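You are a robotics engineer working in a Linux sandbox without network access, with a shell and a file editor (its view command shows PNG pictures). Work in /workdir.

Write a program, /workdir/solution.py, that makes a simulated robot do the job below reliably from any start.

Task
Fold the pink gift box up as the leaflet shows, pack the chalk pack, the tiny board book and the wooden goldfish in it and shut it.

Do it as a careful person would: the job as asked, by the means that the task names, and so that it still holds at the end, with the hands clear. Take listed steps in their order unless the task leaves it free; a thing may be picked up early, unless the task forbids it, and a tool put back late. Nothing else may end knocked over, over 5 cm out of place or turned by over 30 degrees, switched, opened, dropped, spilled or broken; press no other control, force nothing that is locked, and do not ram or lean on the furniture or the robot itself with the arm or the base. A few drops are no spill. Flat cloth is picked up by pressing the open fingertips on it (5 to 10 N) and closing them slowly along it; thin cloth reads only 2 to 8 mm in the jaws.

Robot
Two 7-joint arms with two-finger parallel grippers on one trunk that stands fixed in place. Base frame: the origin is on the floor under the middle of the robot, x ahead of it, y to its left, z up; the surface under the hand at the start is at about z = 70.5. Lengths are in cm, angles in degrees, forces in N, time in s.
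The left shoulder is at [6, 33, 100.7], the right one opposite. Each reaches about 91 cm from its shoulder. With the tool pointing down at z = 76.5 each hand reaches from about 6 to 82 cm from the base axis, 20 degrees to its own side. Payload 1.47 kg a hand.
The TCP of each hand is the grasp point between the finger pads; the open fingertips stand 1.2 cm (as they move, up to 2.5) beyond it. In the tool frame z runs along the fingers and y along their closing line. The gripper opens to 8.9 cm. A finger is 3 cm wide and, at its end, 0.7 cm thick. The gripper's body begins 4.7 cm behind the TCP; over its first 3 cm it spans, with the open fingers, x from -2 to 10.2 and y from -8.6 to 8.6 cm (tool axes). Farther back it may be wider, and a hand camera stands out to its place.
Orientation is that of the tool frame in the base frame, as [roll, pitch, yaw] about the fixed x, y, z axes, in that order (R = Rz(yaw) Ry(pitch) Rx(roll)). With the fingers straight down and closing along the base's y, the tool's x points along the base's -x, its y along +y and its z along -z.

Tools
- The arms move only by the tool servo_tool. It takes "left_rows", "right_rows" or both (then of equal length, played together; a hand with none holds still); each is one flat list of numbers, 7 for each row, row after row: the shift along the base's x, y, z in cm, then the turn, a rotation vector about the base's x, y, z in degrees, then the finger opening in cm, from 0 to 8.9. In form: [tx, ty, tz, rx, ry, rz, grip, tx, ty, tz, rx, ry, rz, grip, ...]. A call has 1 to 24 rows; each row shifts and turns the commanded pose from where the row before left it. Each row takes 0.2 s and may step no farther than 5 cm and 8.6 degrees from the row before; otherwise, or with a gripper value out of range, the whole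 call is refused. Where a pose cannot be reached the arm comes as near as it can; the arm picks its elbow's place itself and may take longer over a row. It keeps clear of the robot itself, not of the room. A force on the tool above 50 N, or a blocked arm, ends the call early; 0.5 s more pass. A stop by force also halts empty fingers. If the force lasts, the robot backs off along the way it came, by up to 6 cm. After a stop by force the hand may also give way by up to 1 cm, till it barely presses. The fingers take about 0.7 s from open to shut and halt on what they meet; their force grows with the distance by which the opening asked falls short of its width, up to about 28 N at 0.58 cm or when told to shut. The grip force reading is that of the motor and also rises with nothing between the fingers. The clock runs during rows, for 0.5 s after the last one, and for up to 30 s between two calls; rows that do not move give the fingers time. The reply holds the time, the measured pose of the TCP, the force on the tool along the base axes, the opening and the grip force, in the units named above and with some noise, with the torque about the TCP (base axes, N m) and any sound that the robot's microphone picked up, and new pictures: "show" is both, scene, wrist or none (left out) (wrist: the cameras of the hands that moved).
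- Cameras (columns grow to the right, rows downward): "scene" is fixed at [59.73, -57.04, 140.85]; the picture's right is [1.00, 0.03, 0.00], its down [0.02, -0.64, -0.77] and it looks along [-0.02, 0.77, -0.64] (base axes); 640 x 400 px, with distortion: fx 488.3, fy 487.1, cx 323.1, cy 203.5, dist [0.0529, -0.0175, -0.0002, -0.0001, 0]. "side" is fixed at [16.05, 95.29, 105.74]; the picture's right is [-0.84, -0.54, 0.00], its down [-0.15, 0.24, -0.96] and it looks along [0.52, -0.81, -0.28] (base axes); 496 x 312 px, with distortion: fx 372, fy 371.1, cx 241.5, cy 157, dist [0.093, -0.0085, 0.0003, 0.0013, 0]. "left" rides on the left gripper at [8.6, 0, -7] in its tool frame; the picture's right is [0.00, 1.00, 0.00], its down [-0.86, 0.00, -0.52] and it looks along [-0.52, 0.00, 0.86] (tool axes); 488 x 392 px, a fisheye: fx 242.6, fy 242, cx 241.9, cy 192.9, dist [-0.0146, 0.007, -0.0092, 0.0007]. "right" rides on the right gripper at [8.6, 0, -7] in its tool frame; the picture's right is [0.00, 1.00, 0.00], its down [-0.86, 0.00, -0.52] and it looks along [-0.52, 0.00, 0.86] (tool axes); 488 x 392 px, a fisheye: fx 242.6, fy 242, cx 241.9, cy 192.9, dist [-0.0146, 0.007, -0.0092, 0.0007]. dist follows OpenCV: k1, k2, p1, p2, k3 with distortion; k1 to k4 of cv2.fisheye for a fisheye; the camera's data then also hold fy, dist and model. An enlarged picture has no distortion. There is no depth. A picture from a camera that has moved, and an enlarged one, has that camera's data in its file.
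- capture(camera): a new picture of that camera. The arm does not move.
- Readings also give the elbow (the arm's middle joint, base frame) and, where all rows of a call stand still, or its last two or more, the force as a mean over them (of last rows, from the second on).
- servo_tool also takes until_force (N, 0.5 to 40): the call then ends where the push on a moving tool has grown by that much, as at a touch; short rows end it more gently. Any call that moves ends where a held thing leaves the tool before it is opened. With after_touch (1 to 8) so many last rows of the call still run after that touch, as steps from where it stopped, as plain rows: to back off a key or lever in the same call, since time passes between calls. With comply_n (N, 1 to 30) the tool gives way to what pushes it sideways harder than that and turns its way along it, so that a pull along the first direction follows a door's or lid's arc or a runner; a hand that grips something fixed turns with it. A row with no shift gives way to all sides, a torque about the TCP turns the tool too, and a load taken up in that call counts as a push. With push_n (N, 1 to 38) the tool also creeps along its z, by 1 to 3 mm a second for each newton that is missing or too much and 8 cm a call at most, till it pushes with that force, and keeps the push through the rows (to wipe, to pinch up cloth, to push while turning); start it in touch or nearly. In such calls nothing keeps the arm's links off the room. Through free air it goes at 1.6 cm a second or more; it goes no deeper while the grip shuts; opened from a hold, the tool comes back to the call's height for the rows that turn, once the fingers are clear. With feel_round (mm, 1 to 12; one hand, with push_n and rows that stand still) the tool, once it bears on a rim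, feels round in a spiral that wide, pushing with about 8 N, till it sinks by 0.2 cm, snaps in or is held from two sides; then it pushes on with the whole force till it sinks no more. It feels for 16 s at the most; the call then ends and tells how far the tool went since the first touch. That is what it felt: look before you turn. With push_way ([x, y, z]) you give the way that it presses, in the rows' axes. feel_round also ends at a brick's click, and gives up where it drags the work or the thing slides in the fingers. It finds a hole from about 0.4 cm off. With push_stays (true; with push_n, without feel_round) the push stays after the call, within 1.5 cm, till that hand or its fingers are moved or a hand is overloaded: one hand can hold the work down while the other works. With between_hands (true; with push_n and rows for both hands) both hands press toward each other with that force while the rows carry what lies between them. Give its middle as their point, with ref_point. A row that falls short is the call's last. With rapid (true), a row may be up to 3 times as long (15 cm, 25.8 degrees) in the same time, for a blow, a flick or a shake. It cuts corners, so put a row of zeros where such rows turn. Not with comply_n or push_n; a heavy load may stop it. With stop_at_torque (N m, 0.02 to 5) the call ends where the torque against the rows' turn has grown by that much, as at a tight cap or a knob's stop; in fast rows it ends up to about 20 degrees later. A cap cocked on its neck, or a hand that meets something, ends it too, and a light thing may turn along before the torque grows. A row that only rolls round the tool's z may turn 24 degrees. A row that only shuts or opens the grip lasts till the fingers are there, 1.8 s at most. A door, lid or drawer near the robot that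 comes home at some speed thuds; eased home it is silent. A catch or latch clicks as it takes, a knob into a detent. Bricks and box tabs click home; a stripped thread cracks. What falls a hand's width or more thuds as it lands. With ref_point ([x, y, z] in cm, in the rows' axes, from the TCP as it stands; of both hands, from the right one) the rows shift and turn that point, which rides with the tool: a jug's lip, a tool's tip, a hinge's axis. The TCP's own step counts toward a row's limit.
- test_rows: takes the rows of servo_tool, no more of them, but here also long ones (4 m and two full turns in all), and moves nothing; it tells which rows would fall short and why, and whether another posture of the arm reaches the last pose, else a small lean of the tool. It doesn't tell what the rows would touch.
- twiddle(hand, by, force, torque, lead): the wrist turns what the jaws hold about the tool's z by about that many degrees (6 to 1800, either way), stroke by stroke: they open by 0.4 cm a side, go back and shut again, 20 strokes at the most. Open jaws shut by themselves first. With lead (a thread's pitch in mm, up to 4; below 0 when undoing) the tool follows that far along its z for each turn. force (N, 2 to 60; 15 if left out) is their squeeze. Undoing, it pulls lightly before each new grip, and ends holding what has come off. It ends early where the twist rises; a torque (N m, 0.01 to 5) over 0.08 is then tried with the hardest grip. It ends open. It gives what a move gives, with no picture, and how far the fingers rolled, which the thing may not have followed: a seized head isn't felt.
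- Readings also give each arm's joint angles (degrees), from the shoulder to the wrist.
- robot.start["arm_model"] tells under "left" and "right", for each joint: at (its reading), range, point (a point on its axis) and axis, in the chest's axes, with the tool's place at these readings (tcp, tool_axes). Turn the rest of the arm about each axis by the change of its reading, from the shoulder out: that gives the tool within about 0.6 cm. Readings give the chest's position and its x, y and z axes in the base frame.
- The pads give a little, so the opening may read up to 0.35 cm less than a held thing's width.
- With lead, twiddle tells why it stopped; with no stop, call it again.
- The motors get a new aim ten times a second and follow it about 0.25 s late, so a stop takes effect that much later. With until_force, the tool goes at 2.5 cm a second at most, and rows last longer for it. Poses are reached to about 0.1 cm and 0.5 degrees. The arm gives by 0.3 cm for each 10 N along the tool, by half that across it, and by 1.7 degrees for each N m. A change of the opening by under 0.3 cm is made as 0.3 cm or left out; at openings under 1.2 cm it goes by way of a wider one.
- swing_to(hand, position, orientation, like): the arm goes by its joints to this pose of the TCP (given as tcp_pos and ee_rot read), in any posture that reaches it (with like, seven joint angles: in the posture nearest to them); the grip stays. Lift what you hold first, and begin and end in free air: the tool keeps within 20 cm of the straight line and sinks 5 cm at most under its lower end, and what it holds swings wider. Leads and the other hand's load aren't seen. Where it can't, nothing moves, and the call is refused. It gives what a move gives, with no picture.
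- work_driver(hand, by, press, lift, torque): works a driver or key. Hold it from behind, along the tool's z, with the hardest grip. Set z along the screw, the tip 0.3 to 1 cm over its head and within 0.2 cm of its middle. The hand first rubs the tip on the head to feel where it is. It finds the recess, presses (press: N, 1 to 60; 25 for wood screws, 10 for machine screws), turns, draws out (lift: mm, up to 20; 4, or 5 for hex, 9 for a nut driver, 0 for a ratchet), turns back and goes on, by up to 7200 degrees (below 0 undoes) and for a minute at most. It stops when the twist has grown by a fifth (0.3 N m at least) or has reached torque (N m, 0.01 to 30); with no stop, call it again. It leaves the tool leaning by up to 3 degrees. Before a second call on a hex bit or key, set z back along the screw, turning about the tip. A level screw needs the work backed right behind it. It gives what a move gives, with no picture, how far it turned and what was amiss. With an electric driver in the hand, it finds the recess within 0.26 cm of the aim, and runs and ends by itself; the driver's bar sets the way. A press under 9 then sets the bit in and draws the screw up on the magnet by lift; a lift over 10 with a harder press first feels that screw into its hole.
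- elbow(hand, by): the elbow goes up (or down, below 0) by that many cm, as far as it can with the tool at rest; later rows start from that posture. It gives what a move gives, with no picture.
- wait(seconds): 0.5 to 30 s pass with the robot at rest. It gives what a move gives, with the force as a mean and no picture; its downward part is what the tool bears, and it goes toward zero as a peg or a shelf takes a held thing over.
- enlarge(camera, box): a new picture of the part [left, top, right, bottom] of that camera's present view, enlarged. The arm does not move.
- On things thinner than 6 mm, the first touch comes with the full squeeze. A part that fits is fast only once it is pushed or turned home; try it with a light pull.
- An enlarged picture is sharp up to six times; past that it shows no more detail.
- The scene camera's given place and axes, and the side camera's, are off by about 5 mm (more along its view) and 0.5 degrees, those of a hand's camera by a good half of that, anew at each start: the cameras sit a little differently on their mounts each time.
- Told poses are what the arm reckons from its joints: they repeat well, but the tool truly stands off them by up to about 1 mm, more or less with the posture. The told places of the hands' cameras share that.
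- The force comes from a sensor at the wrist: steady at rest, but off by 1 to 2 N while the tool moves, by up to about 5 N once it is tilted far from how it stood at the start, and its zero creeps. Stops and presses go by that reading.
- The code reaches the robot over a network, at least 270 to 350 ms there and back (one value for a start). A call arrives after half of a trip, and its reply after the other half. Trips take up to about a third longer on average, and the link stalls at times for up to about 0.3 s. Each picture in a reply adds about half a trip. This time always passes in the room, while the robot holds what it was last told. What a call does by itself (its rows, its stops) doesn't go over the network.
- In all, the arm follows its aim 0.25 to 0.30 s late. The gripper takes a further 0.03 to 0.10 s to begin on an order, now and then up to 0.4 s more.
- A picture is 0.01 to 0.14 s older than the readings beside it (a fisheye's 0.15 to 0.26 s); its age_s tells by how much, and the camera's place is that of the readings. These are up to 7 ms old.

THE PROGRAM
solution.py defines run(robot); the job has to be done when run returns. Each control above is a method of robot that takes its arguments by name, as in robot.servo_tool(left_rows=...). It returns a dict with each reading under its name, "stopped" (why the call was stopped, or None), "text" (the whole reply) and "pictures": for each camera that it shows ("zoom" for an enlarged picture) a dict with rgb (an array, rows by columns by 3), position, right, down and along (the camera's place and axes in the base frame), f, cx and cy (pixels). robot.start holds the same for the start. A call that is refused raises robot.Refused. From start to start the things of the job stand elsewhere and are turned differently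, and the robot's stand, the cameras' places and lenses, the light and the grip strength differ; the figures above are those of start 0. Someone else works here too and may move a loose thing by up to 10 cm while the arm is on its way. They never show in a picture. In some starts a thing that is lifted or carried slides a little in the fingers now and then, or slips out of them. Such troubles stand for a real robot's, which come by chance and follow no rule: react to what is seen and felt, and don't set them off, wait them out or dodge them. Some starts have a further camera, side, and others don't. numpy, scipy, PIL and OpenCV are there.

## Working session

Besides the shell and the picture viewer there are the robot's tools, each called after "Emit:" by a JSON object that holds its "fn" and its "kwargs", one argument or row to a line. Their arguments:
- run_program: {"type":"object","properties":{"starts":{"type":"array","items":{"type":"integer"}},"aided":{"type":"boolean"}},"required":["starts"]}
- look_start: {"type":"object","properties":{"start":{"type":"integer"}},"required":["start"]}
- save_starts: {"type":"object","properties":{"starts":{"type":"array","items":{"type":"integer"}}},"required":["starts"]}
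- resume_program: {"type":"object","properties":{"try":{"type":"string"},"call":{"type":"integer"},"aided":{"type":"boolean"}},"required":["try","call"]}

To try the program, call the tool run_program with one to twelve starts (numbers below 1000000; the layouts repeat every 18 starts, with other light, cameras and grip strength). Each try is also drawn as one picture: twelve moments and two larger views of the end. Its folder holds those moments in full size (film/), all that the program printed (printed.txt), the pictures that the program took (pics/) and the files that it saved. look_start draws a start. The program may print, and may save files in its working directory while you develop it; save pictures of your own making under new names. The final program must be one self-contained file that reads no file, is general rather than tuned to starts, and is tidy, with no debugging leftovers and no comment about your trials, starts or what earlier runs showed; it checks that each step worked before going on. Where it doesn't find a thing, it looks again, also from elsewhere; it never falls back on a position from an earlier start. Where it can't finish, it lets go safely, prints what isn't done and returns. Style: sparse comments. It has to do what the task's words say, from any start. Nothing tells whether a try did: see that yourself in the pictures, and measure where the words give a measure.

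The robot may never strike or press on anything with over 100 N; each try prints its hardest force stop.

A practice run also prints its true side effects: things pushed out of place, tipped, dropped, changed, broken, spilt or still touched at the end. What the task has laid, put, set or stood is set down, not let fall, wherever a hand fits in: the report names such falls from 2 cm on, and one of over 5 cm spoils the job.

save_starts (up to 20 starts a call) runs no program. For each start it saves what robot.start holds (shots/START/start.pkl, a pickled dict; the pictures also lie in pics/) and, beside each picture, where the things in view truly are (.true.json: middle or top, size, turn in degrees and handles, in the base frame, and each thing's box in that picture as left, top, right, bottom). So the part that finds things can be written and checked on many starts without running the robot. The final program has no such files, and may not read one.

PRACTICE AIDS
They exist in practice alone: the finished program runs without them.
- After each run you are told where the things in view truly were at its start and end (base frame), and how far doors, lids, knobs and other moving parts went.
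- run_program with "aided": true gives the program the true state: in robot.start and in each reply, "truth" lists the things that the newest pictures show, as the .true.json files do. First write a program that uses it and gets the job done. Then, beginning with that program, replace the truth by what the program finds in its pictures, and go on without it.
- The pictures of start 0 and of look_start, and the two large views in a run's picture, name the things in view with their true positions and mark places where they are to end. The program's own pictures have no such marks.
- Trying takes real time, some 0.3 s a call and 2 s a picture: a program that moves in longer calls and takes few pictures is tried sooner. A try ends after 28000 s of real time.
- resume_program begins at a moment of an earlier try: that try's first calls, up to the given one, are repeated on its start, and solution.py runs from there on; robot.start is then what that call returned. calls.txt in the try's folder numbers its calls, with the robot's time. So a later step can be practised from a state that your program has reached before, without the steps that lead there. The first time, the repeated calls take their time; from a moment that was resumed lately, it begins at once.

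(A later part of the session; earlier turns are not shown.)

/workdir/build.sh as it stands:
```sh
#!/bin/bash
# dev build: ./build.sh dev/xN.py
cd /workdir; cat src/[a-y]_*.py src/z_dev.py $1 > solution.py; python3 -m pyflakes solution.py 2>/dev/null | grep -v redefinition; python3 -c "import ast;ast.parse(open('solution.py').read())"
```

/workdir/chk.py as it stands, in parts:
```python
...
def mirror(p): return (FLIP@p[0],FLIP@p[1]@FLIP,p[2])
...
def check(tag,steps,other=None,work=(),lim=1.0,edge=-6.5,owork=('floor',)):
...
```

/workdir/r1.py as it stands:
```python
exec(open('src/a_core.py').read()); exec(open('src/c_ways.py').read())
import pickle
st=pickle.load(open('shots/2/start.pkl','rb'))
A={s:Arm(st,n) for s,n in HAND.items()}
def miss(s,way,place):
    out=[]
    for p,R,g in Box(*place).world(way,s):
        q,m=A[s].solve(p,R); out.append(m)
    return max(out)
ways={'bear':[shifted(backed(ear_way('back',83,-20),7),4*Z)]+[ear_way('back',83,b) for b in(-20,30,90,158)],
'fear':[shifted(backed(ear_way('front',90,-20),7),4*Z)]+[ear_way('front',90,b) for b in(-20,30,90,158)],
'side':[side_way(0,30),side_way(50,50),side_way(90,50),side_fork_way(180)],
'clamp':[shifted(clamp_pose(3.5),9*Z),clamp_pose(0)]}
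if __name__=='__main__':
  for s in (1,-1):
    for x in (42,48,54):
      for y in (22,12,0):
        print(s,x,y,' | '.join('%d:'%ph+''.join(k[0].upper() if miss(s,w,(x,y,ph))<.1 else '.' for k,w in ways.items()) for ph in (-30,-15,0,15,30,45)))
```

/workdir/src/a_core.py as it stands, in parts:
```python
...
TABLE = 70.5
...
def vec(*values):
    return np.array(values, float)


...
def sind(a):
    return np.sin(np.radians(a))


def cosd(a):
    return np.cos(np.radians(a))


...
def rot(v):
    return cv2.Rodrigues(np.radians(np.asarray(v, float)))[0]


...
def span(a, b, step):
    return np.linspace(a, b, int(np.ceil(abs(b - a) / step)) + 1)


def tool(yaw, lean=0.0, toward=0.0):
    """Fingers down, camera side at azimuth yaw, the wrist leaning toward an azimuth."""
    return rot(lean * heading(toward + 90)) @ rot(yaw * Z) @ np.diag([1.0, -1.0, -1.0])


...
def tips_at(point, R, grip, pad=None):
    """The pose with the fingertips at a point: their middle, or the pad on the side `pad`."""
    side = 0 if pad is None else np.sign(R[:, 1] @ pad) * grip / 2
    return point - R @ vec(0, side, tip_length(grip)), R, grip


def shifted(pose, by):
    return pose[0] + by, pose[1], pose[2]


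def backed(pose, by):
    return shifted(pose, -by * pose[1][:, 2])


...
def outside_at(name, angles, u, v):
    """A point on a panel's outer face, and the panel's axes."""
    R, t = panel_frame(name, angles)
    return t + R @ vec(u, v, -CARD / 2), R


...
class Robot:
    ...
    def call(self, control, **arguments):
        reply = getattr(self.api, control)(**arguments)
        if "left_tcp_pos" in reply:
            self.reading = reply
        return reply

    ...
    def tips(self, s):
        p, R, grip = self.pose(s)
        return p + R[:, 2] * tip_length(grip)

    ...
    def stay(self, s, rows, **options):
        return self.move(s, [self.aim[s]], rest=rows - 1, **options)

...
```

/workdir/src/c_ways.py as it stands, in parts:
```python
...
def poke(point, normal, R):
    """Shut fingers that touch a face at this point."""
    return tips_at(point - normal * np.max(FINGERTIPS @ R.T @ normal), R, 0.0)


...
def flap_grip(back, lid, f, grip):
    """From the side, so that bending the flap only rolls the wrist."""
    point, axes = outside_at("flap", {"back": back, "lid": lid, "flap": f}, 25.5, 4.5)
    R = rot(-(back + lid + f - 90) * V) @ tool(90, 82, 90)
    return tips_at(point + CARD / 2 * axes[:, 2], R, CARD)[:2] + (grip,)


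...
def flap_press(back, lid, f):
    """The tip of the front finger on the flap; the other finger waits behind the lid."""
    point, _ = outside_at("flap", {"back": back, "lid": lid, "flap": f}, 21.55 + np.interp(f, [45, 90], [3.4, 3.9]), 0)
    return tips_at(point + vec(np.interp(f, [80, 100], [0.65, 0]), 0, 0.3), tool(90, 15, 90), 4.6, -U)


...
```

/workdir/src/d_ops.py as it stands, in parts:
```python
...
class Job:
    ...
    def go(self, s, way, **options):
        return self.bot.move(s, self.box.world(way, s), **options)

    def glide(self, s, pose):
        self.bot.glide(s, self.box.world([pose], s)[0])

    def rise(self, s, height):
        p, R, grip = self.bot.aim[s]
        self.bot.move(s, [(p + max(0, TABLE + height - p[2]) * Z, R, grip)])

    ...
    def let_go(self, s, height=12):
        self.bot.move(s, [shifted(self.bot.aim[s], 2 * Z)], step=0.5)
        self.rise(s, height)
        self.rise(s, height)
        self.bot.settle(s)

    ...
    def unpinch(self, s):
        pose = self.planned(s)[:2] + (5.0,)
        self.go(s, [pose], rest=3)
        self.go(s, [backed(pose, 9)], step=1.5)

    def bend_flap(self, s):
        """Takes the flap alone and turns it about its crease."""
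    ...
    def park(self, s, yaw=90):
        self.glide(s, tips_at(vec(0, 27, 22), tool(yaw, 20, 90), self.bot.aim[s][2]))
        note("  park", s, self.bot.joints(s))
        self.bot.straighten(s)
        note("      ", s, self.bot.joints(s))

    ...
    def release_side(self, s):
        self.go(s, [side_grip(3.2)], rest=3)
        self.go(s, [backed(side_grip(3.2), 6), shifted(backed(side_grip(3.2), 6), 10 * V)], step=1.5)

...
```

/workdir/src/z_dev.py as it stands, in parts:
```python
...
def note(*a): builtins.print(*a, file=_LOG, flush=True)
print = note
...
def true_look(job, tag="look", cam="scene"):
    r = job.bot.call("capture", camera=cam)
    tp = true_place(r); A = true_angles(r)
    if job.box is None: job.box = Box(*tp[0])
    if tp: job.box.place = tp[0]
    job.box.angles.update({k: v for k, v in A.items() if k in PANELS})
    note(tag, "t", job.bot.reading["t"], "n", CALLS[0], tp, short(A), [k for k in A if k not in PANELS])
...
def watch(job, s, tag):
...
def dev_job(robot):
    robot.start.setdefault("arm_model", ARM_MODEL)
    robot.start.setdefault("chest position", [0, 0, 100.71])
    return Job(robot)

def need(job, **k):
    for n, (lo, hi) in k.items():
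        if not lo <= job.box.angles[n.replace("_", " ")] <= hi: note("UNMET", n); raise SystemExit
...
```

```bash
cd /workdir && ./lg
```

```text
== runs/052_start2
look t 1123.4 n 1 (array([42.7 , 22.6 , -5.87]), 0, 70.6) back=91 flap=114 front=89 li=86 lt=94 lw=92 lid=67 rfe=90 ri=90 rt=89 rw=92 []
  lid 72     err [-0.03  0.02 -0.06] [-0. -0. -0.] F [ 0.5 -0.7  2.4] w 6.83 | back=91 flap=104 front=89 li=86 lo=90 lt=94 lw=92 lid=65 ri=90 rt=89 rw=92 | d [-2.2  0.3  0.7] tilt 0 n 3
  lid 78     err [ 0.02  0.03 -0.  ] [ 0. -0.  0.] F [ 0.2 -1.4  3.2] w 6.83 | back=91 flap=104 front=89 li=86 lt=94 lw=92 lid=70 rfe=90 ri=90 rt=89 rw=92 | d [-2.8  0.4  1.7] tilt 0 n 5
  lid 83     err [-0.02 -0.01 -0.01] [-0. -0. -0.] F [-0.1 -0.2  3.2] w 6.83 | back=91 flap=104 front=89 li=86 lt=94 lw=92 lid=77 rfe=90 ri=90 rt=89 rw=92 | d [-2.9  0.4  1.7] tilt 0 n 7
  lid 87     err [-0.04  0.02  0.03] [0. 0. 0.] F [-0.4  0.7  3.2] w 6.83 | back=91 flap=103 front=89 li=86 lt=94 lw=92 lid=84 rfe=90 ri=90 rt=89 rw=92 | d [-2.9  0.5  1.7] tilt 0 n 9
  press 5    err [-0.04  0.02 -0.31] [-0. -0.  0.] F [-0.5  0.3  3.1] w 6.83 | back=91 flap=103 front=89 li=86 lt=94 lw=92 lid=88 rfe=90 ri=90 rt=89 rw=92 | d [-2.9  0.5  1.7] tilt 0 n 11
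  press 10   err [ 0.26  0.01 -0.81] [-0. -1.  0.] F [0.6 0.6 6.6] w 6.99 | back=91 flap=103 front=90 li=86 lt=94 lw=92 lid=92 rfe=90 ri=90 rt=89 rw=92 | d [-2.9  0.5  1.7] tilt 0 n 13
  press 18   err [ 0.51 -0.   -1.22] [ 0. -1.  0.] F [ 0.2  0.3 15.6] w 7.47 | back=91 flap=103 front=90 li=86 lt=94 lw=92 lid=92 rfe=90 ri=90 rt=89 rw=92 | d [-2.9  0.5  1.7] tilt 0 n 15
  up 0.5     err [ 0.4  -0.02 -1.32] [ 0. -1.  0.] F [ 1.3 -0.2 12.8] w 7.36 | back=91 flap=103 front=90 li=86 lt=94 lw=92 lid=92 rfe=90 ri=90 rt=89 rw=92 | d [-2.9  0.5  1.7] tilt 0 n 17
   stopped 18 stopped in row 4 (left hand): the held thing left the tool; the commanded pose is now the 
  up 1.0     err [ 0.13 -0.08  0.01] [ 0.  0. -0.] F [ 0.2 -0.6  2. ] w 7.04 | back=91 flap=103 front=90 li=86 lt=94 lw=92 lid=76 rfe=90 ri=90 rt=89 rw=92 | d [-2.3  0.4  0.6] tilt 0 n 20
  up 2.0     err [ 0.07 -0.08 -0.09] [ 0.  0. -0.] F [-0.2 -0.4 -0.1] w 7.04 | back=91 flap=104 front=90 li=86 lt=94 lw=92 lid=66 rfe=90 ri=90 rt=89 rw=92 | d [-2.5  0.4  0.4] tilt 0 n 22
  up 4.0     err [ 0.1  -0.06 -0.12] [ 0.  0. -0.] F [-0.4 -0.4 -0.1] w 7.04 | back=91 flap=104 front=90 li=86 lt=94 lw=92 lid=66 rfe=90 ri=90 rt=89 rw=92 | d [-2.5  0.4  0.4] tilt 0 n 24
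  up 8.0     err [ 0.06 -0.04  0.01] [ 0.  0. -0.] F [-0.2 -0.4 -0.2] w 7.04 | back=91 flap=104 front=90 li=86 lt=94 lw=92 lid=66 rfe=90 ri=90 rt=89 rw=92 | d [-2.5  0.4  0.4] tilt 0 n 26
END t 1159.9 n 27 (array([40.2 , 23.  , -5.51]), 0, 70.6) back=91 flap=104 front=90 li=86 lo=90 lt=94 lw=92 lid=66 ro=90 rt=89 rw=92 []
```

```bash
cd /workdir && cat > dev/x10.py <<'EOF'
def wedge(lid, f, on_lid, on_flap, out=0.0, slack=0.0):
    angles = {"back": 90, "lid": lid, "flap": f}
    a, b = outside_at("lid", angles, 21.55 - on_lid, 0)[0], outside_at("flap", angles, 21.55 + on_flap, 0)[0]
    tilt = rot(-np.degrees(np.arctan2(a[2] - b[2], a[0] - b[0])) * V)
    return tips_at(a + tilt @ Z * 1.25 * sind(out), tilt @ tool(90, out, 90), np.linalg.norm(a - b) + slack, U)
def lid_push(lid, lean, grip, on_lid=3.2):
    a = outside_at("lid", {"back": 90, "lid": lid}, 21.55 - on_lid, 0)[0]
    return tips_at(a, rot(-lean * V) @ tool(90), grip, U)
@guarded
def run(robot):
    job = dev_job(robot); bot = job.bot; s = 1
    bot.aim[-1] = bot.aim[-1][:2] + (0.3,)
    true_look(job); back, lid, now = 90, 0, 47
    job.rise(s, 26)
    job.glide(s, shifted(flap_press(back, lid, now), 6 * Z))
    job.go(s, [shifted(flap_press(back, lid, now), 1.5 * Z)], step=1.5)
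    job.go(s, [flap_press(back, lid, f) for f in span(now, 95, 6)], step=0.5, rest=2); watch(job, s, "press")
    job.go(s, [wedge(8, 100, 2.0, 3.9, 15)], step=0.4, turn=3, rest=2); watch(job, s, "wedge")
    job.release_side(-1); job.park(-1, 30); watch(job, s, "free")
    keys = [(8, 100, 2.0, 3.9, 15), (18, 102, 3.5, 3.9, 8), (30, 104, 4.8, 3.9, 0), (45, 106, 5.5, 3.9, 0), (56, 108, 5.5, 3.9, 0), (62, 108, 5.5, 3.9, 0), (66, 108, 5.5, 3.7, 0)]
    for a, b in zip(keys, keys[1:]):
        job.go(1, [wedge(*k) for k in np.linspace(a, b, 6)[1:]], step=0.4, turn=3, rest=2); watch(job, 1, "lid %d %d" % b[:2])
    note(bot.reading["left_joint angles"])
    keys = [(66, 15, 5.8, 5.5), (68, 10, 8.0, 5.5), (76, 5, 8.0, 5.0), (83, 0, 8.0, 4.5)]
    for a, b in zip(keys, keys[1:]):
        job.go(1, [lid_push(*k) for k in np.linspace(a, b, 6)[1:]], step=0.4, turn=3, rest=2); watch(job, 1, "lid %d" % b[0])
    for h in (1, 8):
        job.go(1, [shifted(lid_push(*keys[-1]), h * Z)], step=0.5, rest=2); watch(job, 1, "up %.1f" % h)
    true_look(job, "END", "left")
    pose = tips_at(vec(-3.6, 0, 6.1), tool(90), 0)
    job.go(1, [shifted(pose, 6 * Z)], rest=4)
    job.go(1, [shifted(pose, -0.3 * Z)], step=0.3, until_force=9); watch(job, 1, "pressed %.2f" % (bot.tips(1)[2] - TABLE))
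    bot.stay(1, 20, push_n=10, push_way=[0, 0, -1]); watch(job, 1, "pressed %.2f" % (bot.tips(1)[2] - TABLE))
    job.let_go(1, 16); true_look(job, "END", "left"); bot.call("wait", seconds=30); true_look(job, "END")
EOF
./build.sh dev/x10.py
```

```text
(no output)
```

Emit:
{"fn": "resume_program", "kwargs": {
  "try": "048_start2",
  "call": 493,
  "aided": true
}}

```text
start 2: the program ran to its end; ended at 1161 s after 48 calls; force stops 0; side effects: none; picture: runs/053_start2/film.png
truly, at the start (base frame, cm): pink gift box middle [50.4, 26.2, 70.6], turned -85.0 degrees; chalk pack middle [53.6, -12.2, 71.9], turned -98.0 degrees; pink gift box inside top [50.8, 26.3, 70.8], turned -85.0 degrees; tiny board book middle [48.6, -22.7, 71.9], turned -81.0 degrees; wooden goldfish middle [44.8, -11.4, 71.9], turned -85.0 degrees; pink gift box right outer wall middle [51.3, 14.5, 70.6], turned to -0.0 degrees (shut 90.0, open 0.0); pink gift box front wall middle [42.1, 25.6, 70.6], turned to 0.0 degrees (shut 90.0, open 0.0); pink gift box right front ear middle [43.1, 14.7, 70.6], turned to -0.0 degrees (shut 90.0, open 0.0); pink gift box right wall top middle [51.6, 11.3, 70.6], turned to 0.0 degrees (shut 90.0, open 0.0); pink gift box back wall middle [58.7, 26.9, 70.6], turned to -0.0 degrees (shut 90.0, open 0.0); pink gift box right back ear middle [59.4, 16.0, 70.6], turned to 0.0 degrees (shut 90.0, open 0.0); pink gift box right inner wall middle [51.8, 8.1, 70.6], turned to 0.0 degrees (shut 90.0, open 0.0); wooden play tray middle [48.8, -18.2, 71.2], turned -93.0 degrees; pink gift box left outer wall middle [49.4, 37.9, 70.6], turned to -0.0 degrees (shut 90.0, open 0.0); pink gift box left front ear middle [41.4, 36.4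, 70.6], turned to -0.0 degrees (shut 90.0, open 0.0); pink gift box left back ear middle [57.6, 37.7, 70.6], turned to 0.0 degrees (shut 90.0, open 0.0)
truly, at the end (base frame, cm): pink gift box middle [44.2, 22.5, 70.6], turned -94.0 degrees; chalk pack middle [44.8, 25.5, 71.6], turned -4.0 degrees; tiny board book middle [48.6, -22.7, 71.9], turned -81.0 degrees; wooden goldfish middle [44.4, 19.0, 71.6], turned 3.0 degrees; pink gift box tuck flap middle [38.5, 22.9, 82.3], turned to 42.6 degrees (shut 90.0, open 0.0); pink gift box lid middle [45.2, 22.5, 79.5], turned to 53.1 degrees (shut 90.0, open 0.0); pink gift box left lid wing middle [44.5, 30.1, 77.8], turned to 92.3 degrees (shut 90.0, open 0.0); pink gift box right lid wing middle [43.4, 14.9, 77.8], turned to 92.1 degrees (shut 90.0, open 0.0); pink gift box front wall middle [38.9, 22.9, 73.5], turned to 90.8 degrees (shut 90.0, open 0.0); pink gift box left wall top middle [44.8, 31.0, 76.4], turned to 93.6 degrees (shut 90.0, open 0.0); pink gift box right wall top middle [43.6, 14.0, 76.5], turned to 89.0 degrees (shut 90.0, open 0.0); pink gift box left inner wall middle [44.8, 30.6, 73.6], turned to 85.7 degrees (shut 90.0, open 0.0); pink gift box back wall middle [49.5, 22.2, 73.6], turned to 91.1 degrees (shut 90.0, open 0.0); pink gift box left outer wall middle [44.8, 31.4, 73.6], turned to 89.5 degrees (shut 90.0, open 0.0); pink gift box right outer wall middle [43.6, 13.7, 73.6], turned to 89.5 degrees (shut 90.0, open 0.0); wooden play tray middle [48.8, -18.2, 71.2], turned -93.0 degrees
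truly, parts that move: pink gift box right outer wall turns from 90 (shut) to 0 (open) degrees: -0 at the start, -0 to 89.7 on the way, 89.5 at the end; pink gift box front wall turns from 90 (shut) to 0 (open) degrees: 0 at the start, 0 to 91 on the way, 90.8 at the end; pink gift box right front ear turns from 90 (shut) to 0 (open) degrees: -0 at the start, -0 to 89.5 on the way, 89.5 at the end; pink gift box right wall top turns from 90 (shut) to 0 (open) degrees: 0 at the start, 0 to 90.3 on the way, 89 at the end; pink gift box back wall turns from 90 (shut) to 0 (open) degrees: -0 at the start, -0 to 91.3 on the way, 91.1 at the end; pink gift box right back ear turns from 90 (shut) to 0 (open) degrees: 0 at the start, 0 to 89.5 on the way, 89.5 at the end; pink gift box right inner wall turns from 90 (shut) to 0 (open) degrees: 0 at the start, 0 to 90.2 on the way, 90.2 at the end; pink gift box left outer wall turns from 90 (shut) to 0 (open) degrees: -0 at the start, -0 to 89.5 on the way, 89.5 at the end
```

```bash
cd /workdir && ./lg
```

```text
== runs/053_start2
look t 1049.5 n 1 (array([44.  , 22.6 , -4.05]), 0, 70.7) back=89 flap=47 front=90 lt=94 lw=92 rfe=90 ri=90 ro=90 rt=90 rw=92 []
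  press      err [-0.13  0.03  0.23] [-0. -0. -0.] F [-1.1 -0.6  4.2] w 4.65 | back=90 flap=84 front=90 lt=94 lw=92 lid=9 rfe=90 ri=90 ro=90 rt=90 rw=92 | d [0. 0. 0.] tilt 0 n 6
  wedge      err [-0.08  0.03  0.21] [-0. -0. -0.] F [-1.6 -1.   4.2] w 4.39 | back=90 flap=89 front=90 lt=94 lw=92 lid=18 rfe=90 ri=90 ro=90 rt=90 rw=92 | d [0. 0. 0.] tilt 0 n 8
  park -1 [ 26.7  -8.7   4.9 133.9  24.3  45.2  49.8]
       -1 [ 26.7  -8.7   4.9 133.9  24.3  45.2  49.8]
  free       err [-0.08  0.04  0.21] [-0. -0. -0.] F [-1.4 -1.   4.2] w 4.39 | back=90 flap=89 front=90 li=86 lo=90 lt=94 lw=92 lid=18 ri=90 rt=89 rw=92 | d [ 0.   0.  -0.3] tilt 0 n 13
  lid 18 102 err [-0.12  0.1   0.2 ] [0. 0. 0.] F [-1.9  0.6  5.2] w 4.76 | back=91 flap=93 front=90 li=86 lo=90 lt=94 lw=92 lid=26 ri=90 ro=90 rt=89 rw=92 | d [ 0.1  0.1 -0.2] tilt 0 n 15
  lid 30 104 err [-0.17  0.11  0.09] [0. 0. 0.] F [-1.8 -0.7  3.6] w 5.47 | back=91 flap=85 front=90 li=86 lo=90 lt=94 lw=92 lid=41 ri=90 ro=90 rt=89 rw=92 | d [ 0.9  0.  -1.4] tilt 0 n 17
  lid 45 106 err [-0.08  0.14  0.1 ] [0. 0. 0.] F [-0.7 -0.8  1.8] w 6.12 | back=91 flap=68 front=90 li=86 lo=90 lt=94 lw=92 lid=56 rfe=90 ri=90 rt=89 rw=92 | d [ 1.7 -0.1 -0.5] tilt 0 n 19
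  lid 56 108 err [-0.11  0.1   0.12] [ 0. -0.  0.] F [-0.5 -0.2  1.3] w 5.84 | back=91 flap=68 front=90 li=86 lo=90 lt=94 lw=92 lid=64 rfe=90 ri=90 rt=89 rw=92 | d [ 2.2 -0.1  0. ] tilt 0 n 21
  lid 62 108 err [-0.04  0.08  0.13] [0. 0. 0.] F [-0.5 -0.4  1.5] w 5.84 | back=91 flap=66 front=90 li=86 lo=90 lt=94 lw=92 lid=68 rfe=90 ri=90 rt=89 rw=92 | d [ 2.5 -0.2  0.2] tilt 0 n 23
  lid 66 108 err [-0.07  0.06  0.12] [-0. -0.  0.] F [-0.6 -0.4  1. ] w 5.84 | flap=63 front=90 li=86 lo=90 lt=94 lw=92 lid=71 rfe=90 ri=90 ro=90 rt=89 rw=92 | d [ 2.7 -0.2  0.1] tilt 0 n 25
[-14.1, -5.5, 31.0, 162.0, -5.8, 7.4, 108.9]
  lid 68     err [-0.04  0.1   0.08] [-0. -0.  0.] F [-0.2 -0.5  1.9] w 8.07 | flap=54 front=90 li=86 lo=90 lt=94 lw=92 lid=72 rfe=90 ri=90 ro=90 rt=89 rw=92 | d [ 2.4 -0.2  0.1] tilt 0 n 27
  lid 76     err [-0.07  0.1   0.08] [ 0. -0.  0.] F [-0.5 -0.2  2. ] w 8.05 | flap=54 front=90 li=86 lo=90 lt=94 lw=92 lid=76 rfe=90 ri=90 ro=90 rt=89 rw=92 | d [ 1.8 -0.1  0.5] tilt 0 n 29
  lid 83     err [-0.04  0.07  0.12] [ 0. -1.  0.] F [0.4 0.3 1.9] w 8.07 | flap=53 front=90 li=86 lo=90 lt=94 lw=92 lid=81 rfe=90 ri=90 ro=90 rt=89 rw=92 | d [ 1.2 -0.1  0.2] tilt 0 n 31
  up 1.0     err [-0.07  0.06  0.15] [ 0. -1.  0.] F [ 0.1 -0.4  1.2] w 8.07 | flap=53 front=90 li=86 lo=90 lt=94 lw=92 lid=72 rfe=90 ri=90 ro=90 rt=89 rw=92 | d [ 1.  -0.2  0.1] tilt 0 n 33
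  up 8.0     err [-0.05  0.07  0.06] [ 0. -0.  0.] F [-0.2 -0.3  0.1] w 8.05 | back=91 flap=53 front=90 li=86 lo=90 lt=94 lw=92 lid=48 rfe=90 ri=90 rt=89 rw=92 | d [ 0.3 -0.1  0.2] tilt 0 n 35
END t 1110.5 n 36 (array([44.3 , 22.5 , -3.86]), 0, 70.6) back=91 flap=53 front=90 li=86 lo=90 lt=94 lw=92 lid=48 rfe=90 ro=90 rt=89 rw=92 []
  pressed 6.48 err [0. 0. 0.] [0. 0. 0.] F [-0.5 -0.4  1.5] w 0.00 | back=91 flap=42 front=90 li=86 lo=90 lt=94 lw=92 lid=86 rfe=90 ro=90 rt=89 rw=92 | d [-0.1  0.   0. ] tilt 0 n 39
  pressed 6.40 err [-0.01  0.02 -0.08] [ 0. -0. -0.] F [-3.3 -1.3  9.6] w 0.00 | back=91 flap=40 front=91 li=86 lo=90 lt=94 lw=92 lid=87 rfe=90 ro=90 rt=89 rw=92 | d [-0.1  0.   0. ] tilt 0 n 41
END t 1129.2 n 46 (array([44.2 , 22.5 , -3.86]), 0, 70.6) back=91 flap=43 front=91 li=86 lo=90 lt=94 lw=92 lid=53 rfe=90 ro=90 rt=89 rw=92 []
END t 1160.4 n 48 (array([44.2 , 22.5 , -3.86]), 0, 70.6) back=91 flap=43 front=91 li=86 lo=90 lt=94 lw=92 lid=53 rfe=90 ro=90 rt=89 rw=92 []
```

```bash
cd /workdir && cat > c4.py <<'EOF'
exec(open('chk.py').read()); exec(open('r1.py').read().split('ways=')[0].split('\n',1)[1])
B={'front':90,'back':90,'lid':0,**{h+' '+k:90 for h in('left','right') for k in('front ear','back ear','outer','top','inner')}}
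W={**B,'left wing':92,'right wing':92}
def tuck(lid,r=10.0,b=3.0,lean=0,g=7.0):
    a=90+lid+np.degrees(np.arctan2(b*0.95,10.35-b*0.31))
    return tips_at(vec(5.4+r*cosd(a),0,5.94+r*sind(a)),rot(-lean*V)@tool(90,0,90),g,-U)
for cam,lean,tw in ((20,48,62),(20,55,50),(-30,55,55),(150,55,55),(60,60,60),(60,55,45),(240,60,55)):
    P=poke(vec(5.54,0,4.3),-U,tool(cam,lean,tw))
    print(cam,lean,tw,[round(miss(1,[P],pl),2) for pl in((44,22,0),(52,22,0),(54,25,0),(54,25,15),(54,15,0))])
    check('  bend',[(f,mirror(flap_grip(90,0,f,.28)),{**W,'flap':f}) for f in(0,50,92)],P,['flap'],lim=1.2,owork=('back',))
    check('  tuck',[(l,mirror(tuck(l)),{**W,'flap':108,'lid':l}) for l in(0,20,45,66)],P,['flap'],lim=1.2,owork=('back',))
EOF
python3 c4.py
```

```text
20 48 62 [np.float64(0.0), np.float64(0.0), np.float64(0.0), np.float64(0.0), np.float64(0.0)]
  bend | hands 9.0@0 | other blackbox/lid 0.0@0; other blackbox/left wing 0.0@0; other body/lid 0.1@0; f+/right wing 0.2@92; other body/left wing 0.2@0; other f-/lid 0.4@0; other f+/lid 0.5@0; other link/lid 0.9@0; link/right wing 1.0@92; other link/left wing 1.0@0
  tuck | hands 1.5@0 | f-/lid 0.0@66; other blackbox/lid 0.0@0; other blackbox/left wing 0.0@0; other body/lid 0.1@0; other body/left wing 0.2@0; other f-/lid 0.4@0; f+/lid 0.4@66; other f+/lid 0.5@0; other link/lid 0.9@0; other link/left wing 1.0@0; link/lid 1.2@66
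20 55 50 [np.float64(0.0), np.float64(0.0), np.float64(0.0), np.float64(0.0), np.float64(0.0)]
  bend | hands 10.1@0 | f+/right wing 0.2@92; other f-/lid 0.4@0; other f+/lid 0.5@0; link/right wing 1.0@92; other body/lid 1.2@0
  tuck | hands 3.0@0 | f-/lid 0.0@66; other f-/lid 0.4@0; f+/lid 0.4@66; other f+/lid 0.5@0; other body/lid 1.2@0; link/lid 1.2@66
-30 55 55 [np.float64(0.0), np.float64(0.0), np.float64(0.0), np.float64(0.0), np.float64(0.0)]
  bend | hands 9.3@92 | f+/right wing 0.2@92; other f+/lid 0.5@0; other f-/lid 1.0@0; link/right wing 1.0@92
  tuck | hands 2.1@20 | f-/lid 0.0@66; f+/lid 0.4@66; other f+/lid 0.5@0; other f-/lid 1.0@0; link/lid 1.2@66
150 55 55 [np.float64(0.0), np.float64(0.0), np.float64(0.0), np.float64(0.0), np.float64(0.0)]
  bend | hands 9.3@92 | f+/right wing 0.2@92; other f-/lid 0.5@0; other f+/lid 1.0@0; link/right wing 1.0@92
  tuck | hands 2.1@20 | f-/lid 0.0@66; f+/lid 0.4@66; other f-/lid 0.5@0; other f+/lid 1.0@0; link/lid 1.2@66
60 60 60 [np.float64(0.0), np.float64(0.0), np.float64(0.0), np.float64(0.0), np.float64(0.0)]
  bend | hands 10.9@92 | other link/lid 0.0@0; other link/left wing 0.0@0; other body/lid 0.0@0; other body/left wing 0.0@0; other f-/lid 0.1@0; f+/right wing 0.2@92; other body/left outer 0.2@0; other body/back 0.3@0; other body/left back ear 0.5@0; other body/left top 0.5@0; other link/back 0.6@0; other f+/lid 0.6@0; other body/left inner 0.7@0; other link/left top 0.9@0; other link/left inner 0.9@0; link/right wing 1.0@92
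  tuck | hands 2.8@66 | f-/lid 0.0@66; other link/lid 0.0@0; other link/left wing 0.0@0; other body/lid 0.0@0; other body/left wing 0.0@0; other f-/lid 0.1@0; other body/left outer 0.2@0; other body/back 0.3@0; f+/lid 0.4@66; other body/left back ear 0.5@0; other body/left top 0.5@0; other link/back 0.6@0; other f+/lid 0.6@0; other body/left inner 0.7@0; other link/left top 0.9@0; other link/left inner 0.9@0; link/lid 1.2@66
60 55 45 [np.float64(0.0), np.float64(0.0), np.float64(0.15), np.float64(0.0), np.float64(0.0)]
  bend | hands 9.9@0 | other f-/lid 0.1@0; f+/right wing 0.2@92; other body/lid 0.5@0; other link/lid 0.5@0; other f+/lid 0.6@0; link/right wing 1.0@92; other link/left wing 1.1@0
  tuck | hands 1.8@0 | f-/lid 0.0@66; other f-/lid 0.1@0; f+/lid 0.4@66; other body/lid 0.5@0; other link/lid 0.5@0; other f+/lid 0.6@0; other link/left wing 1.1@0; link/lid 1.2@66
240 60 55 [np.float64(0.0), np.float64(0.0), np.float64(0.0), np.float64(0.0), np.float64(0.0)]
  bend | hands 7.5@0 | other link/lid 0.0@0; other body/lid 0.0@0; other f+/lid 0.1@0; f+/right wing 0.2@92; other link/left wing 0.2@0; other body/left wing 0.2@0; other f-/lid 0.6@0; other body/left outer 0.7@0; other body/back 0.8@0; link/right wing 1.0@92; other body/left back ear 1.0@0; other link/back 1.0@0; other body/left top 1.0@0; other body/left inner 1.2@0
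  tuck | hands 0.2@0 | f-/lid 0.0@66; other link/lid 0.0@0; other body/lid 0.0@0; other f+/lid 0.1@0; other link/left wing 0.2@0; other body/left wing 0.2@0; f+/lid 0.4@66; other f-/lid 0.6@0; other body/left outer 0.7@0; other body/back 0.8@0; other body/left back ear 1.0@0; other link/back 1.0@0; other body/left top 1.0@0; other body/left inner 1.2@0; link/lid 1.2@66
```

```bash
cd /workdir && cat > dev/x10.py <<'EOF'
def backing(u): return poke(vec(u, 0, 4.3), -U, tool(-30, 60, 55))
def tuck(u, z, lean=0, out=15, g=7.0):
    tilt = rot(-lean * V)
    return tips_at(vec(u, 0.35 * (out > 0) + 0.8, z), tilt @ tool(90, out, 90), g, -U)
def tuck_arc(a, r, **k): return tuck(5.4 - r * sind(a), 5.94 + r * cosd(a), **k)
@guarded
def run(robot):
    job = dev_job(robot); bot = job.bot; s = -1
    bot.aim[-1] = bot.aim[-1][:2] + (0.3,); bot.aim[1] = bot.aim[1][:2] + (0.0,)
    true_look(job); job.box.angles.update(back=90, lid=-2)
    job.unpinch(1); job.park(1, 0)
    job.release_side(-1); job.park(-1, 90); true_look(job)
    job.glide(1, backed(backing(7.5), 6)); job.go(1, [backing(7.5), backing(6)], step=1.5); job.go(1, [backing(5.54)], step=0.3, rest=2); watch(job, 1, "backing")
    job.bend_flap(-1); true_look(job, "FLAP", "right"); note(bot.reading["right_joint angles"]); need(job, flap=(35, 75))
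    job.rise(s, 26)
    job.glide(s, tuck(2.6, 25)); job.go(s, [tuck(2.6, 20.5)], step=1.5); note(bot.reading["right_joint angles"])
    for u, z in ((2.4, 19.3), (1.3, 17.8), (0.5, 16.4), (0.2, 15.4), (-0.1, 14.6)):
        job.go(s, [tuck(u, z)], step=0.4, rest=2); watch(job, s, "press %.1f" % z)
    keys = [(32.4, 10.25, 0, 15), (45, 10.05, 0, 8), (60, 9.95, 0, 0), (72, 9.9, 5, 0), (78, 9.9, 10, 0), (84, 9.9, 15, 0)]
    for a, b in zip(keys, keys[1:]):
        job.go(s, [tuck_arc(k[0], k[1], lean=k[2], out=k[3]) for k in np.linspace(a, b, 6)[1:]], step=0.4, turn=3, rest=2); watch(job, s, "arc %d" % b[0])
    note(bot.reading["right_joint angles"])
EOF
./build.sh dev/x10.py
```

```text
(no output)
```

Emit:
{"fn": "resume_program", "kwargs": {
  "try": "046_start2",
  "call": 472,
  "aided": true
}}

```text
start 2: the program ran to its end; ended at 1074 s after 30 calls; force stops 0; side effects: none; picture: runs/054_start2/film.png
truly, at the start (base frame, cm): pink gift box middle [50.4, 26.2, 70.6], turned -85.0 degrees; chalk pack middle [53.6, -12.2, 71.9], turned -98.0 degrees; pink gift box inside top [50.8, 26.3, 70.8], turned -85.0 degrees; tiny board book middle [48.6, -22.7, 71.9], turned -81.0 degrees; wooden goldfish middle [44.8, -11.4, 71.9], turned -85.0 degrees; pink gift box right outer wall middle [51.3, 14.5, 70.6], turned to -0.0 degrees (shut 90.0, open 0.0); pink gift box front wall middle [42.1, 25.6, 70.6], turned to 0.0 degrees (shut 90.0, open 0.0); pink gift box right front ear middle [43.1, 14.7, 70.6], turned to -0.0 degrees (shut 90.0, open 0.0); pink gift box right wall top middle [51.6, 11.3, 70.6], turned to 0.0 degrees (shut 90.0, open 0.0); pink gift box back wall middle [58.7, 26.9, 70.6], turned to -0.0 degrees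 (shut 90.0, open 0.0); pink gift box right back ear middle [59.4, 16.0, 70.6], turned to 0.0 degrees (shut 90.0, open 0.0); pink gift box right inner wall middle [51.8, 8.1, 70.6], turned to 0.0 degrees (shut 90.0, open 0.0); wooden play tray middle [48.8, -18.2, 71.2], turned -93.0 degrees; pink gift box left outer wall middle [49.4, 37.9, 70.6], turned to -0.0 degrees (shut 90.0, open 0.0); pink gift box left front ear middle [41.4, 36.4, 70.6], turned to -0.0 degrees (shut 90.0, open 0.0); pink gift box left back ear middle [57.6, 37.7, 70.6], turned to 0.0 degrees (shut 90.0, open 0.0)
truly, at the end (base frame, cm): pink gift box middle [43.9, 22.6, 70.6], turned -94.0 degrees; chalk pack middle [44.9, 25.4, 71.6], turned -4.0 degrees; pink gift box inside top [44.3, 22.6, 70.8], turned -94.0 degrees; tiny board book middle [48.6, -22.7, 71.9], turned -81.0 degrees; wooden goldfish middle [44.6, 19.4, 71.6], turned 3.0 degrees; pink gift box back wall middle [49.4, 22.3, 73.6], turned to 89.7 degrees (shut 90.0, open 0.0); pink gift box lid middle [49.6, 22.3, 81.7], turned to -1.8 degrees (shut 90.0, open 0.0); pink gift box left lid wing middle [47.9, 30.0, 81.8], turned to 92.3 degrees (shut 90.0, open 0.0); pink gift box left wall top middle [44.5, 31.1, 76.4], turned to 93.6 degrees (shut 90.0, open 0.0); pink gift box left inner wall middle [44.5, 30.8, 73.6], turned to 85.7 degrees (shut 90.0, open 0.0); pink gift box left outer wall middle [44.5, 31.5, 73.6], turned to 89.5 degrees (shut 90.0, open 0.0); pink gift box right back ear middle [46.4, 13.9, 73.4], turned to 89.5 degrees (shut 90.0, open 0.0); pink gift box right lid wing middle [46.9, 14.8, 81.8], turned to 92.1 degrees (shut 90.0, open 0.0); pink gift box right inner wall middle [43.4, 14.5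, 73.6], turned to 90.2 degrees (shut 90.0, open 0.0); pink gift box right wall top middle [43.4, 14.1, 76.5], turned to 89.1 degrees (shut 90.0, open 0.0); pink gift box left front ear middle [41.5, 31.3, 73.4], turned to 89.5 degrees (shut 90.0, open 0.0)
truly, parts that move: pink gift box right outer wall turns from 90 (shut) to 0 (open) degrees: -0 at the start, -0 to 89.7 on the way, 89.5 at the end; pink gift box front wall turns from 90 (shut) to 0 (open) degrees: 0 at the start, 0 to 89.7 on the way, 89.7 at the end; pink gift box right front ear turns from 90 (shut) to 0 (open) degrees: -0 at the start, -0 to 89.5 on the way, 89.5 at the end; pink gift box right wall top turns from 90 (shut) to 0 (open) degrees: 0 at the start, 0 to 90.3 on the way, 89.1 at the end; pink gift box back wall turns from 90 (shut) to 0 (open) degrees: -0 at the start, -0 to 89.7 on the way, 89.7 at the end; pink gift box right back ear turns from 90 (shut) to 0 (open) degrees: 0 at the start, 0 to 89.5 on the way, 89.5 at the end; pink gift box right inner wall turns from 90 (shut) to 0 (open) degrees: 0 at the start, 0 to 90.2 on the way, 90.2 at the end; pink gift box left outer wall turns from 90 (shut) to 0 (open) degrees: -0 at the start, -0 to 89.5 on the way, 89.5 at the end
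```

```bash
cd /workdir && ./lg
```

```text
== runs/054_start2
look t 1004.5 n 1 (array([44.  , 22.6 , -4.05]), 0, 70.7) back=90 front=90 lw=92 lid=-2 rbe=90 rfe=90 ri=90 ro=90 rt=90 rw=92 []
  park 1 [-109.5   44.9   94.6  115.7  -26.2   76.6   -7.1]
       1 [-35.2   3.4   3.6 116.1  16.6  73.1 -42.2]
  park -1 [ 30.2  -8.9   1.4 133.9  23.3  45.1 110.8]
       -1 [ 30.2  -8.9   1.4 133.9  23.3  45.1 110.8]
look t 1032.3 n 10 (array([44.  , 22.6 , -4.19]), 0, 70.6) li=86 lo=90 lt=94 lw=92 rfe=90 ri=90 ro=90 rt=89 rw=92 []
  backing    err [-0.    0.04 -0.08] [ 0. -0. -0.] F [ 0.1 -0.3  0.3] w 0.00 | back=90 li=86 lo=90 lt=94 lw=92 lid=-2 rbe=90 ri=90 ro=90 rt=89 rw=92 | d [ 0.  0. -0.] tilt 0 n 14
  flap grip  err [0.08 0.06 0.05] [ 0. -0. -0.] F [-0.3 -0.7 -1.3] w 0.28 | back=90 li=86 lo=90 lt=94 lw=92 lid=-2 rbe=90 ri=90 rt=89 rw=92 | d [0.  0.  0.2] tilt 0 n 18
  flap 50    err [0.01 0.04 0.08] [ 0. -0.  0.] F [-2.1 -1.1  1.2] w 0.32 | back=90 flap=49 li=86 lo=90 lt=94 lw=92 ri=90 ro=90 rt=89 rw=92 | d [0.  0.  0.5] tilt 0 n 20
  flap 75    err [0.04 0.05 0.06] [ 0. -0.  0.] F [-1.8 -1.7  1.6] w 0.28 | back=90 flap=74 li=86 lo=90 lt=94 lw=92 ri=90 ro=90 rt=89 rw=92 | d [0.  0.  0.2] tilt 0 n 22
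  flap 92    err [0.03 0.03 0.11] [ 0. -0.  0.] F [-1.7 -0.5  1.4] w 0.28 | back=90 flap=91 li=86 lo=90 lt=94 lw=92 lid=-1 ri=90 ro=90 rt=89 rw=92 | d [0.  0.  0.2] tilt 0 n 24
  eased      err [0.06 0.05 0.03] [ 0. -1.  0.] F [-0.5 -0.1  0.2] w 0.32 | back=90 flap=49 li=86 lo=90 lt=94 lw=92 lid=-2 rbe=90 ri=90 rt=89 rw=92 | d [-0.1  0.   0.4] tilt 0 n 27
FLAP t 1073.8 n 30 (array([43.9 , 22.6 , -3.76]), 0, 70.6) back=90 lfe=90 li=86 lo=90 lt=94 lw=92 lid=-2 rbe=90 ri=90 rt=89 rw=92 []
[32.6, 16.9, -5.1, 136.6, 122.6, 70.1, -23.3]
UNMET flap
```

```bash
cd /workdir && python3 - <<'EOF'
s=open('dev/x10.py').read()
a=s.index("    bot.aim[-1] = bot.aim[-1][:2] + (0.3,)"); b=s.index("    job.rise(s, 26)")
s=s[:a]+"    true_look(job)\n"+s[b:]
open('dev/x11.py','w').write(s)
EOF
./build.sh dev/x11.py
```

```text
(no output)
```

Emit:
{"fn": "resume_program", "kwargs": {
  "try": "054_start2",
  "call": 502,
  "aided": true
}}

```text
start 2: the program ran to its end; ended at 1110 s after 24 calls; force stops 0; side effects: gift box lid is still touched; gift box flap is still touched; picture: runs/055_start2/film.png
truly, at the start (base frame, cm): pink gift box middle [50.4, 26.2, 70.6], turned -85.0 degrees; chalk pack middle [53.6, -12.2, 71.9], turned -98.0 degrees; pink gift box inside top [50.8, 26.3, 70.8], turned -85.0 degrees; tiny board book middle [48.6, -22.7, 71.9], turned -81.0 degrees; wooden goldfish middle [44.8, -11.4, 71.9], turned -85.0 degrees; pink gift box right outer wall middle [51.3, 14.5, 70.6], turned to -0.0 degrees (shut 90.0, open 0.0); pink gift box front wall middle [42.1, 25.6, 70.6], turned to 0.0 degrees (shut 90.0, open 0.0); pink gift box right front ear middle [43.1, 14.7, 70.6], turned to -0.0 degrees (shut 90.0, open 0.0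); pink gift box right wall top middle [51.6, 11.3, 70.6], turned to 0.0 degrees (shut 90.0, open 0.0); pink gift box back wall middle [58.7, 26.9, 70.6], turned to -0.0 degrees (shut 90.0, open 0.0); pink gift box right back ear middle [59.4, 16.0, 70.6], turned to 0.0 degrees (shut 90.0, open 0.0); pink gift box right inner wall middle [51.8, 8.1, 70.6], turned to 0.0 degrees (shut 90.0, open 0.0); wooden play tray middle [48.8, -18.2, 71.2], turned -93.0 degrees; pink gift box left outer wall middle [49.4, 37.9, 70.6], turned to -0.0 degrees (shut 90.0, open 0.0); pink gift box left front ear middle [41.4, 36.4, 70.6], turned to -0.0 degrees (shut 90.0, open 0.0); pink gift box left back ear middle [57.6, 37.7, 70.6], turned to 0.0 degrees (shut 90.0, open 0.0)
truly, at the end (base frame, cm): pink gift box middle [43.4, 22.8, 70.6], turned -94.0 degrees; chalk pack middle [44.5, 25.6, 71.6], turned -4.0 degrees; pink gift box inside top [43.7, 22.8, 70.8], turned -94.0 degrees; tiny board book middle [48.6, -22.7, 71.9], turned -81.0 degrees; wooden goldfish middle [44.1, 19.4, 71.6], turned 3.0 degrees; pink gift box lid middle [45.7, 22.6, 80.8], turned to 31.9 degrees (shut 90.0, open 0.0); pink gift box tuck flap middle [40.6, 23.0, 84.0], turned to 84.0 degrees (shut 90.0, open 0.0); pink gift box back wall middle [48.7, 22.4, 73.6], turned to 91.3 degrees (shut 90.0, open 0.0); pink gift box right lid wing middle [43.4, 15.2, 79.7], turned to 92.1 degrees (shut 90.0, open 0.0); pink gift box front wall middle [37.9, 23.2, 73.5], turned to 89.7 degrees (shut 90.0, open 0.0); pink gift box left lid wing middle [44.5, 30.4, 79.7], turned to 92.3 degrees (shut 90.0, open 0.0); pink gift box right wall top middle [42.7, 14.3, 76.5], turned to 89.0 degrees (shut 90.0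, open 0.0); pink gift box right inner wall middle [42.8, 14.7, 73.6], turned to 90.2 degrees (shut 90.0, open 0.0); pink gift box left wall top middle [44.0, 31.3, 76.4], turned to 93.6 degrees (shut 90.0, open 0.0); pink gift box right outer wall middle [42.7, 14.0, 73.6], turned to 89.5 degrees (shut 90.0, open 0.0); pink gift box left inner wall middle [43.9, 30.9, 73.6], turned to 85.7 degrees (shut 90.0, open 0.0)
truly, parts that move: pink gift box right outer wall turns from 90 (shut) to 0 (open) degrees: -0 at the start, -0 to 89.7 on the way, 89.5 at the end; pink gift box front wall turns from 90 (shut) to 0 (open) degrees: 0 at the start, 0 to 89.7 on the way, 89.7 at the end; pink gift box right front ear turns from 90 (shut) to 0 (open) degrees: -0 at the start, -0 to 89.5 on the way, 89.5 at the end; pink gift box right wall top turns from 90 (shut) to 0 (open) degrees: 0 at the start, 0 to 90.3 on the way, 89 at the end; pink gift box back wall turns from 90 (shut) to 0 (open) degrees: -0 at the start, -0 to 91.3 on the way, 91.3 at the end; pink gift box right back ear turns from 90 (shut) to 0 (open) degrees: 0 at the start, 0 to 89.5 on the way, 89.5 at the end; pink gift box right inner wall turns from 90 (shut) to 0 (open) degrees: 0 at the start, 0 to 90.2 on the way, 90.2 at the end; pink gift box left outer wall turns from 90 (shut) to 0 (open) degrees: -0 at the start, -0 to 89.5 on the way, 89.5 at the end
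```

```bash
cd /workdir && ./lg
```

```text
== runs/055_start2
look t 1074.1 n 1 (array([43.9 , 22.6 , -3.76]), 0, 70.6) back=90 lfe=90 li=86 lo=90 lt=94 lw=92 lid=-2 rbe=90 ri=90 rt=89 rw=92 []
[59.1, 38.9, -16.3, 73.3, 22.6, 58.9, 131.0]
  press 19.3 err [0.04 0.1  0.12] [-0. -0. -0.] F [-0.7 -0.2  1.3] w 7.04 | back=90 flap=64 lfe=90 li=86 lo=90 lt=94 lw=92 lid=-3 ri=90 rt=89 rw=92 | d [0.1 0.  0.4] tilt 1 n 6
  press 17.8 err [0.01 0.03 0.12] [-0. -0.  0.] F [-0.1 -0.7  0.8] w 7.04 | back=90 flap=66 lfe=90 li=86 lo=90 lt=94 lw=92 lid=7 ri=90 rt=89 rw=92 | d [0. 0. 0.] tilt 0 n 8
  press 16.4 err [-0.01  0.06  0.19] [-0. -0.  0.] F [-0.6 -1.   2.5] w 7.08 | back=90 flap=82 lfe=90 li=86 lo=90 lt=94 lw=92 lid=11 ri=90 rt=89 rw=92 | d [0. 0. 0.] tilt 0 n 10
  press 15.4 err [-0.    0.08  0.25] [-0.  0.  0.] F [-0.9 -1.6  3.3] w 7.08 | back=90 flap=94 lfe=90 li=86 lo=90 lt=94 lw=92 lid=13 ri=90 rt=89 rw=92 | d [0. 0. 0.] tilt 0 n 12
  press 14.6 err [-0.05  0.13  0.29] [-0.  0.  0.] F [-1.  -1.6  3.5] w 7.08 | back=90 flap=102 lfe=90 li=86 lo=90 lt=94 lw=92 lid=16 ri=90 rt=89 rw=92 | d [ 0.1  0.1 -0.2] tilt 0 n 14
  arc 45     err [-0.11  0.13  0.23] [ 0. -0.  0.] F [-1.  -0.1  3.3] w 7.08 | back=91 flap=104 lfe=90 li=86 lo=90 lt=94 lw=92 lid=27 ri=90 ro=90 rt=89 rw=92 | d [0.1 0.  0.2] tilt 0 n 16
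  arc 60     err [-0.09  0.07  0.19] [-0. -0.  0.] F [-1.2 -0.8  2.6] w 7.08 | back=91 flap=105 front=90 li=86 lo=90 lt=94 lw=92 lid=36 ri=90 ro=90 rt=89 rw=92 | d [0.3 0.1 0.2] tilt 0 n 18
  arc 72     err [ 0.15 -0.01  0.23] [-0. -1. -0.] F [ 0.6 -0.3  2.9] w 7.13 | back=91 flap=90 front=90 li=86 lo=90 lt=94 lw=92 lid=27 ri=90 ro=90 rt=89 rw=92 | d [ 0.   0.1 -0.1] tilt 0 n 20
  arc 78     err [0.2  0.11 0.33] [-0. -1. -0.] F [ 0.9 -0.5  3.1] w 7.08 | back=91 flap=81 front=90 li=86 lo=90 lt=94 lw=92 lid=29 ri=90 ro=90 rt=89 rw=92 | d [-0.3  0.2 -0.2] tilt 0 n 22
  arc 84     err [0.2  0.11 0.38] [ 0. -1. -0.] F [ 0.6 -0.2  4.3] w 7.13 | back=91 flap=84 front=90 li=86 lo=90 lt=94 lw=92 lid=32 ri=90 ro=90 rt=89 rw=92 | d [-0.5  0.2 -0.5] tilt 0 n 24
[80.3, 45.8, -26.5, 85.9, 5.8, 44.8, 152.4]
```

```bash
cd /workdir && cat > dev/x12.py <<'EOF'
def wedge(lid, f, on_lid, on_flap, out=0.0, slack=0.0):
    angles = {"back": 90, "lid": lid, "flap": f}
    a, b = outside_at("lid", angles, 21.55 - on_lid, 1)[0], outside_at("flap", angles, 21.55 + on_flap, 1)[0]
    tilt = rot(-np.degrees(np.arctan2(a[2] - b[2], a[0] - b[0])) * V)
    return tips_at(a + tilt @ Z * 1.25 * sind(out), tilt @ tool(90, out, 90), np.linalg.norm(a - b) + slack, U)
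def lid_push(lid, lean, grip, on_lid=3.2):
    a = outside_at("lid", {"back": 90, "lid": lid}, 21.55 - on_lid, 1)[0]
    return tips_at(a, rot(-lean * V) @ tool(90), grip, U)
@guarded
def run(robot):
    job = dev_job(robot); bot = job.bot; s = -1
    true_look(job); job.box.place = vec(43.9, 22.6, -3.76)
    keys = [(16, 108, 2.5, 4.2, 15), (18, 109, 2.7, 4.2, 15), (30, 110, 4.2, 4.1, 8), (45, 111, 5.5, 4.0, 0), (56, 111, 5.5, 4.0, 0), (62, 111, 5.5, 3.9, 0), (67, 110, 5.5, 3.6, 0)]
    for a, b in zip(keys, keys[1:]):
        job.go(s, [wedge(*k) for k in np.linspace(a, b, 6)[1:]], step=0.4, turn=3, rest=2); watch(job, s, "lid %d %d" % b[:2])
    note(bot.reading["right_joint angles"], wedge(*keys[-1]))
    keys = [(67, 15, 5.8, 5.5), (69, 12, 7.0, 5.5), (76, 5, 7.5, 5.2), (83, 0, 7.5, 4.5)]
    for a, b in zip(keys, keys[1:]):
        job.go(s, [lid_push(*k) for k in np.linspace(a, b, 6)[1:]], step=0.4, turn=3, rest=2); watch(job, s, "lid %d" % b[0])
    for h in (1, 8):
        job.go(s, [shifted(lid_push(*keys[-1]), h * Z)], step=0.5, rest=2); watch(job, s, "up %.1f" % h)
    true_look(job, "END", "right")
    pose = tips_at(vec(-3.6, 0, 6.1), tool(90), 0)
    job.go(s, [shifted(pose, 6 * Z)], rest=4)
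    job.go(s, [shifted(pose, -0.3 * Z)], step=0.3, until_force=9); watch(job, s, "pressed %.2f" % (bot.tips(s)[2] - TABLE))
    bot.stay(s, 20, push_n=10, push_way=[0, 0, -1]); watch(job, s, "pressed %.2f" % (bot.tips(s)[2] - TABLE))
    job.let_go(s, 16); true_look(job, "END", "right"); bot.call("wait", seconds=30); true_look(job, "END")
EOF
./build.sh dev/x12.py
```

```text
(no output)
```

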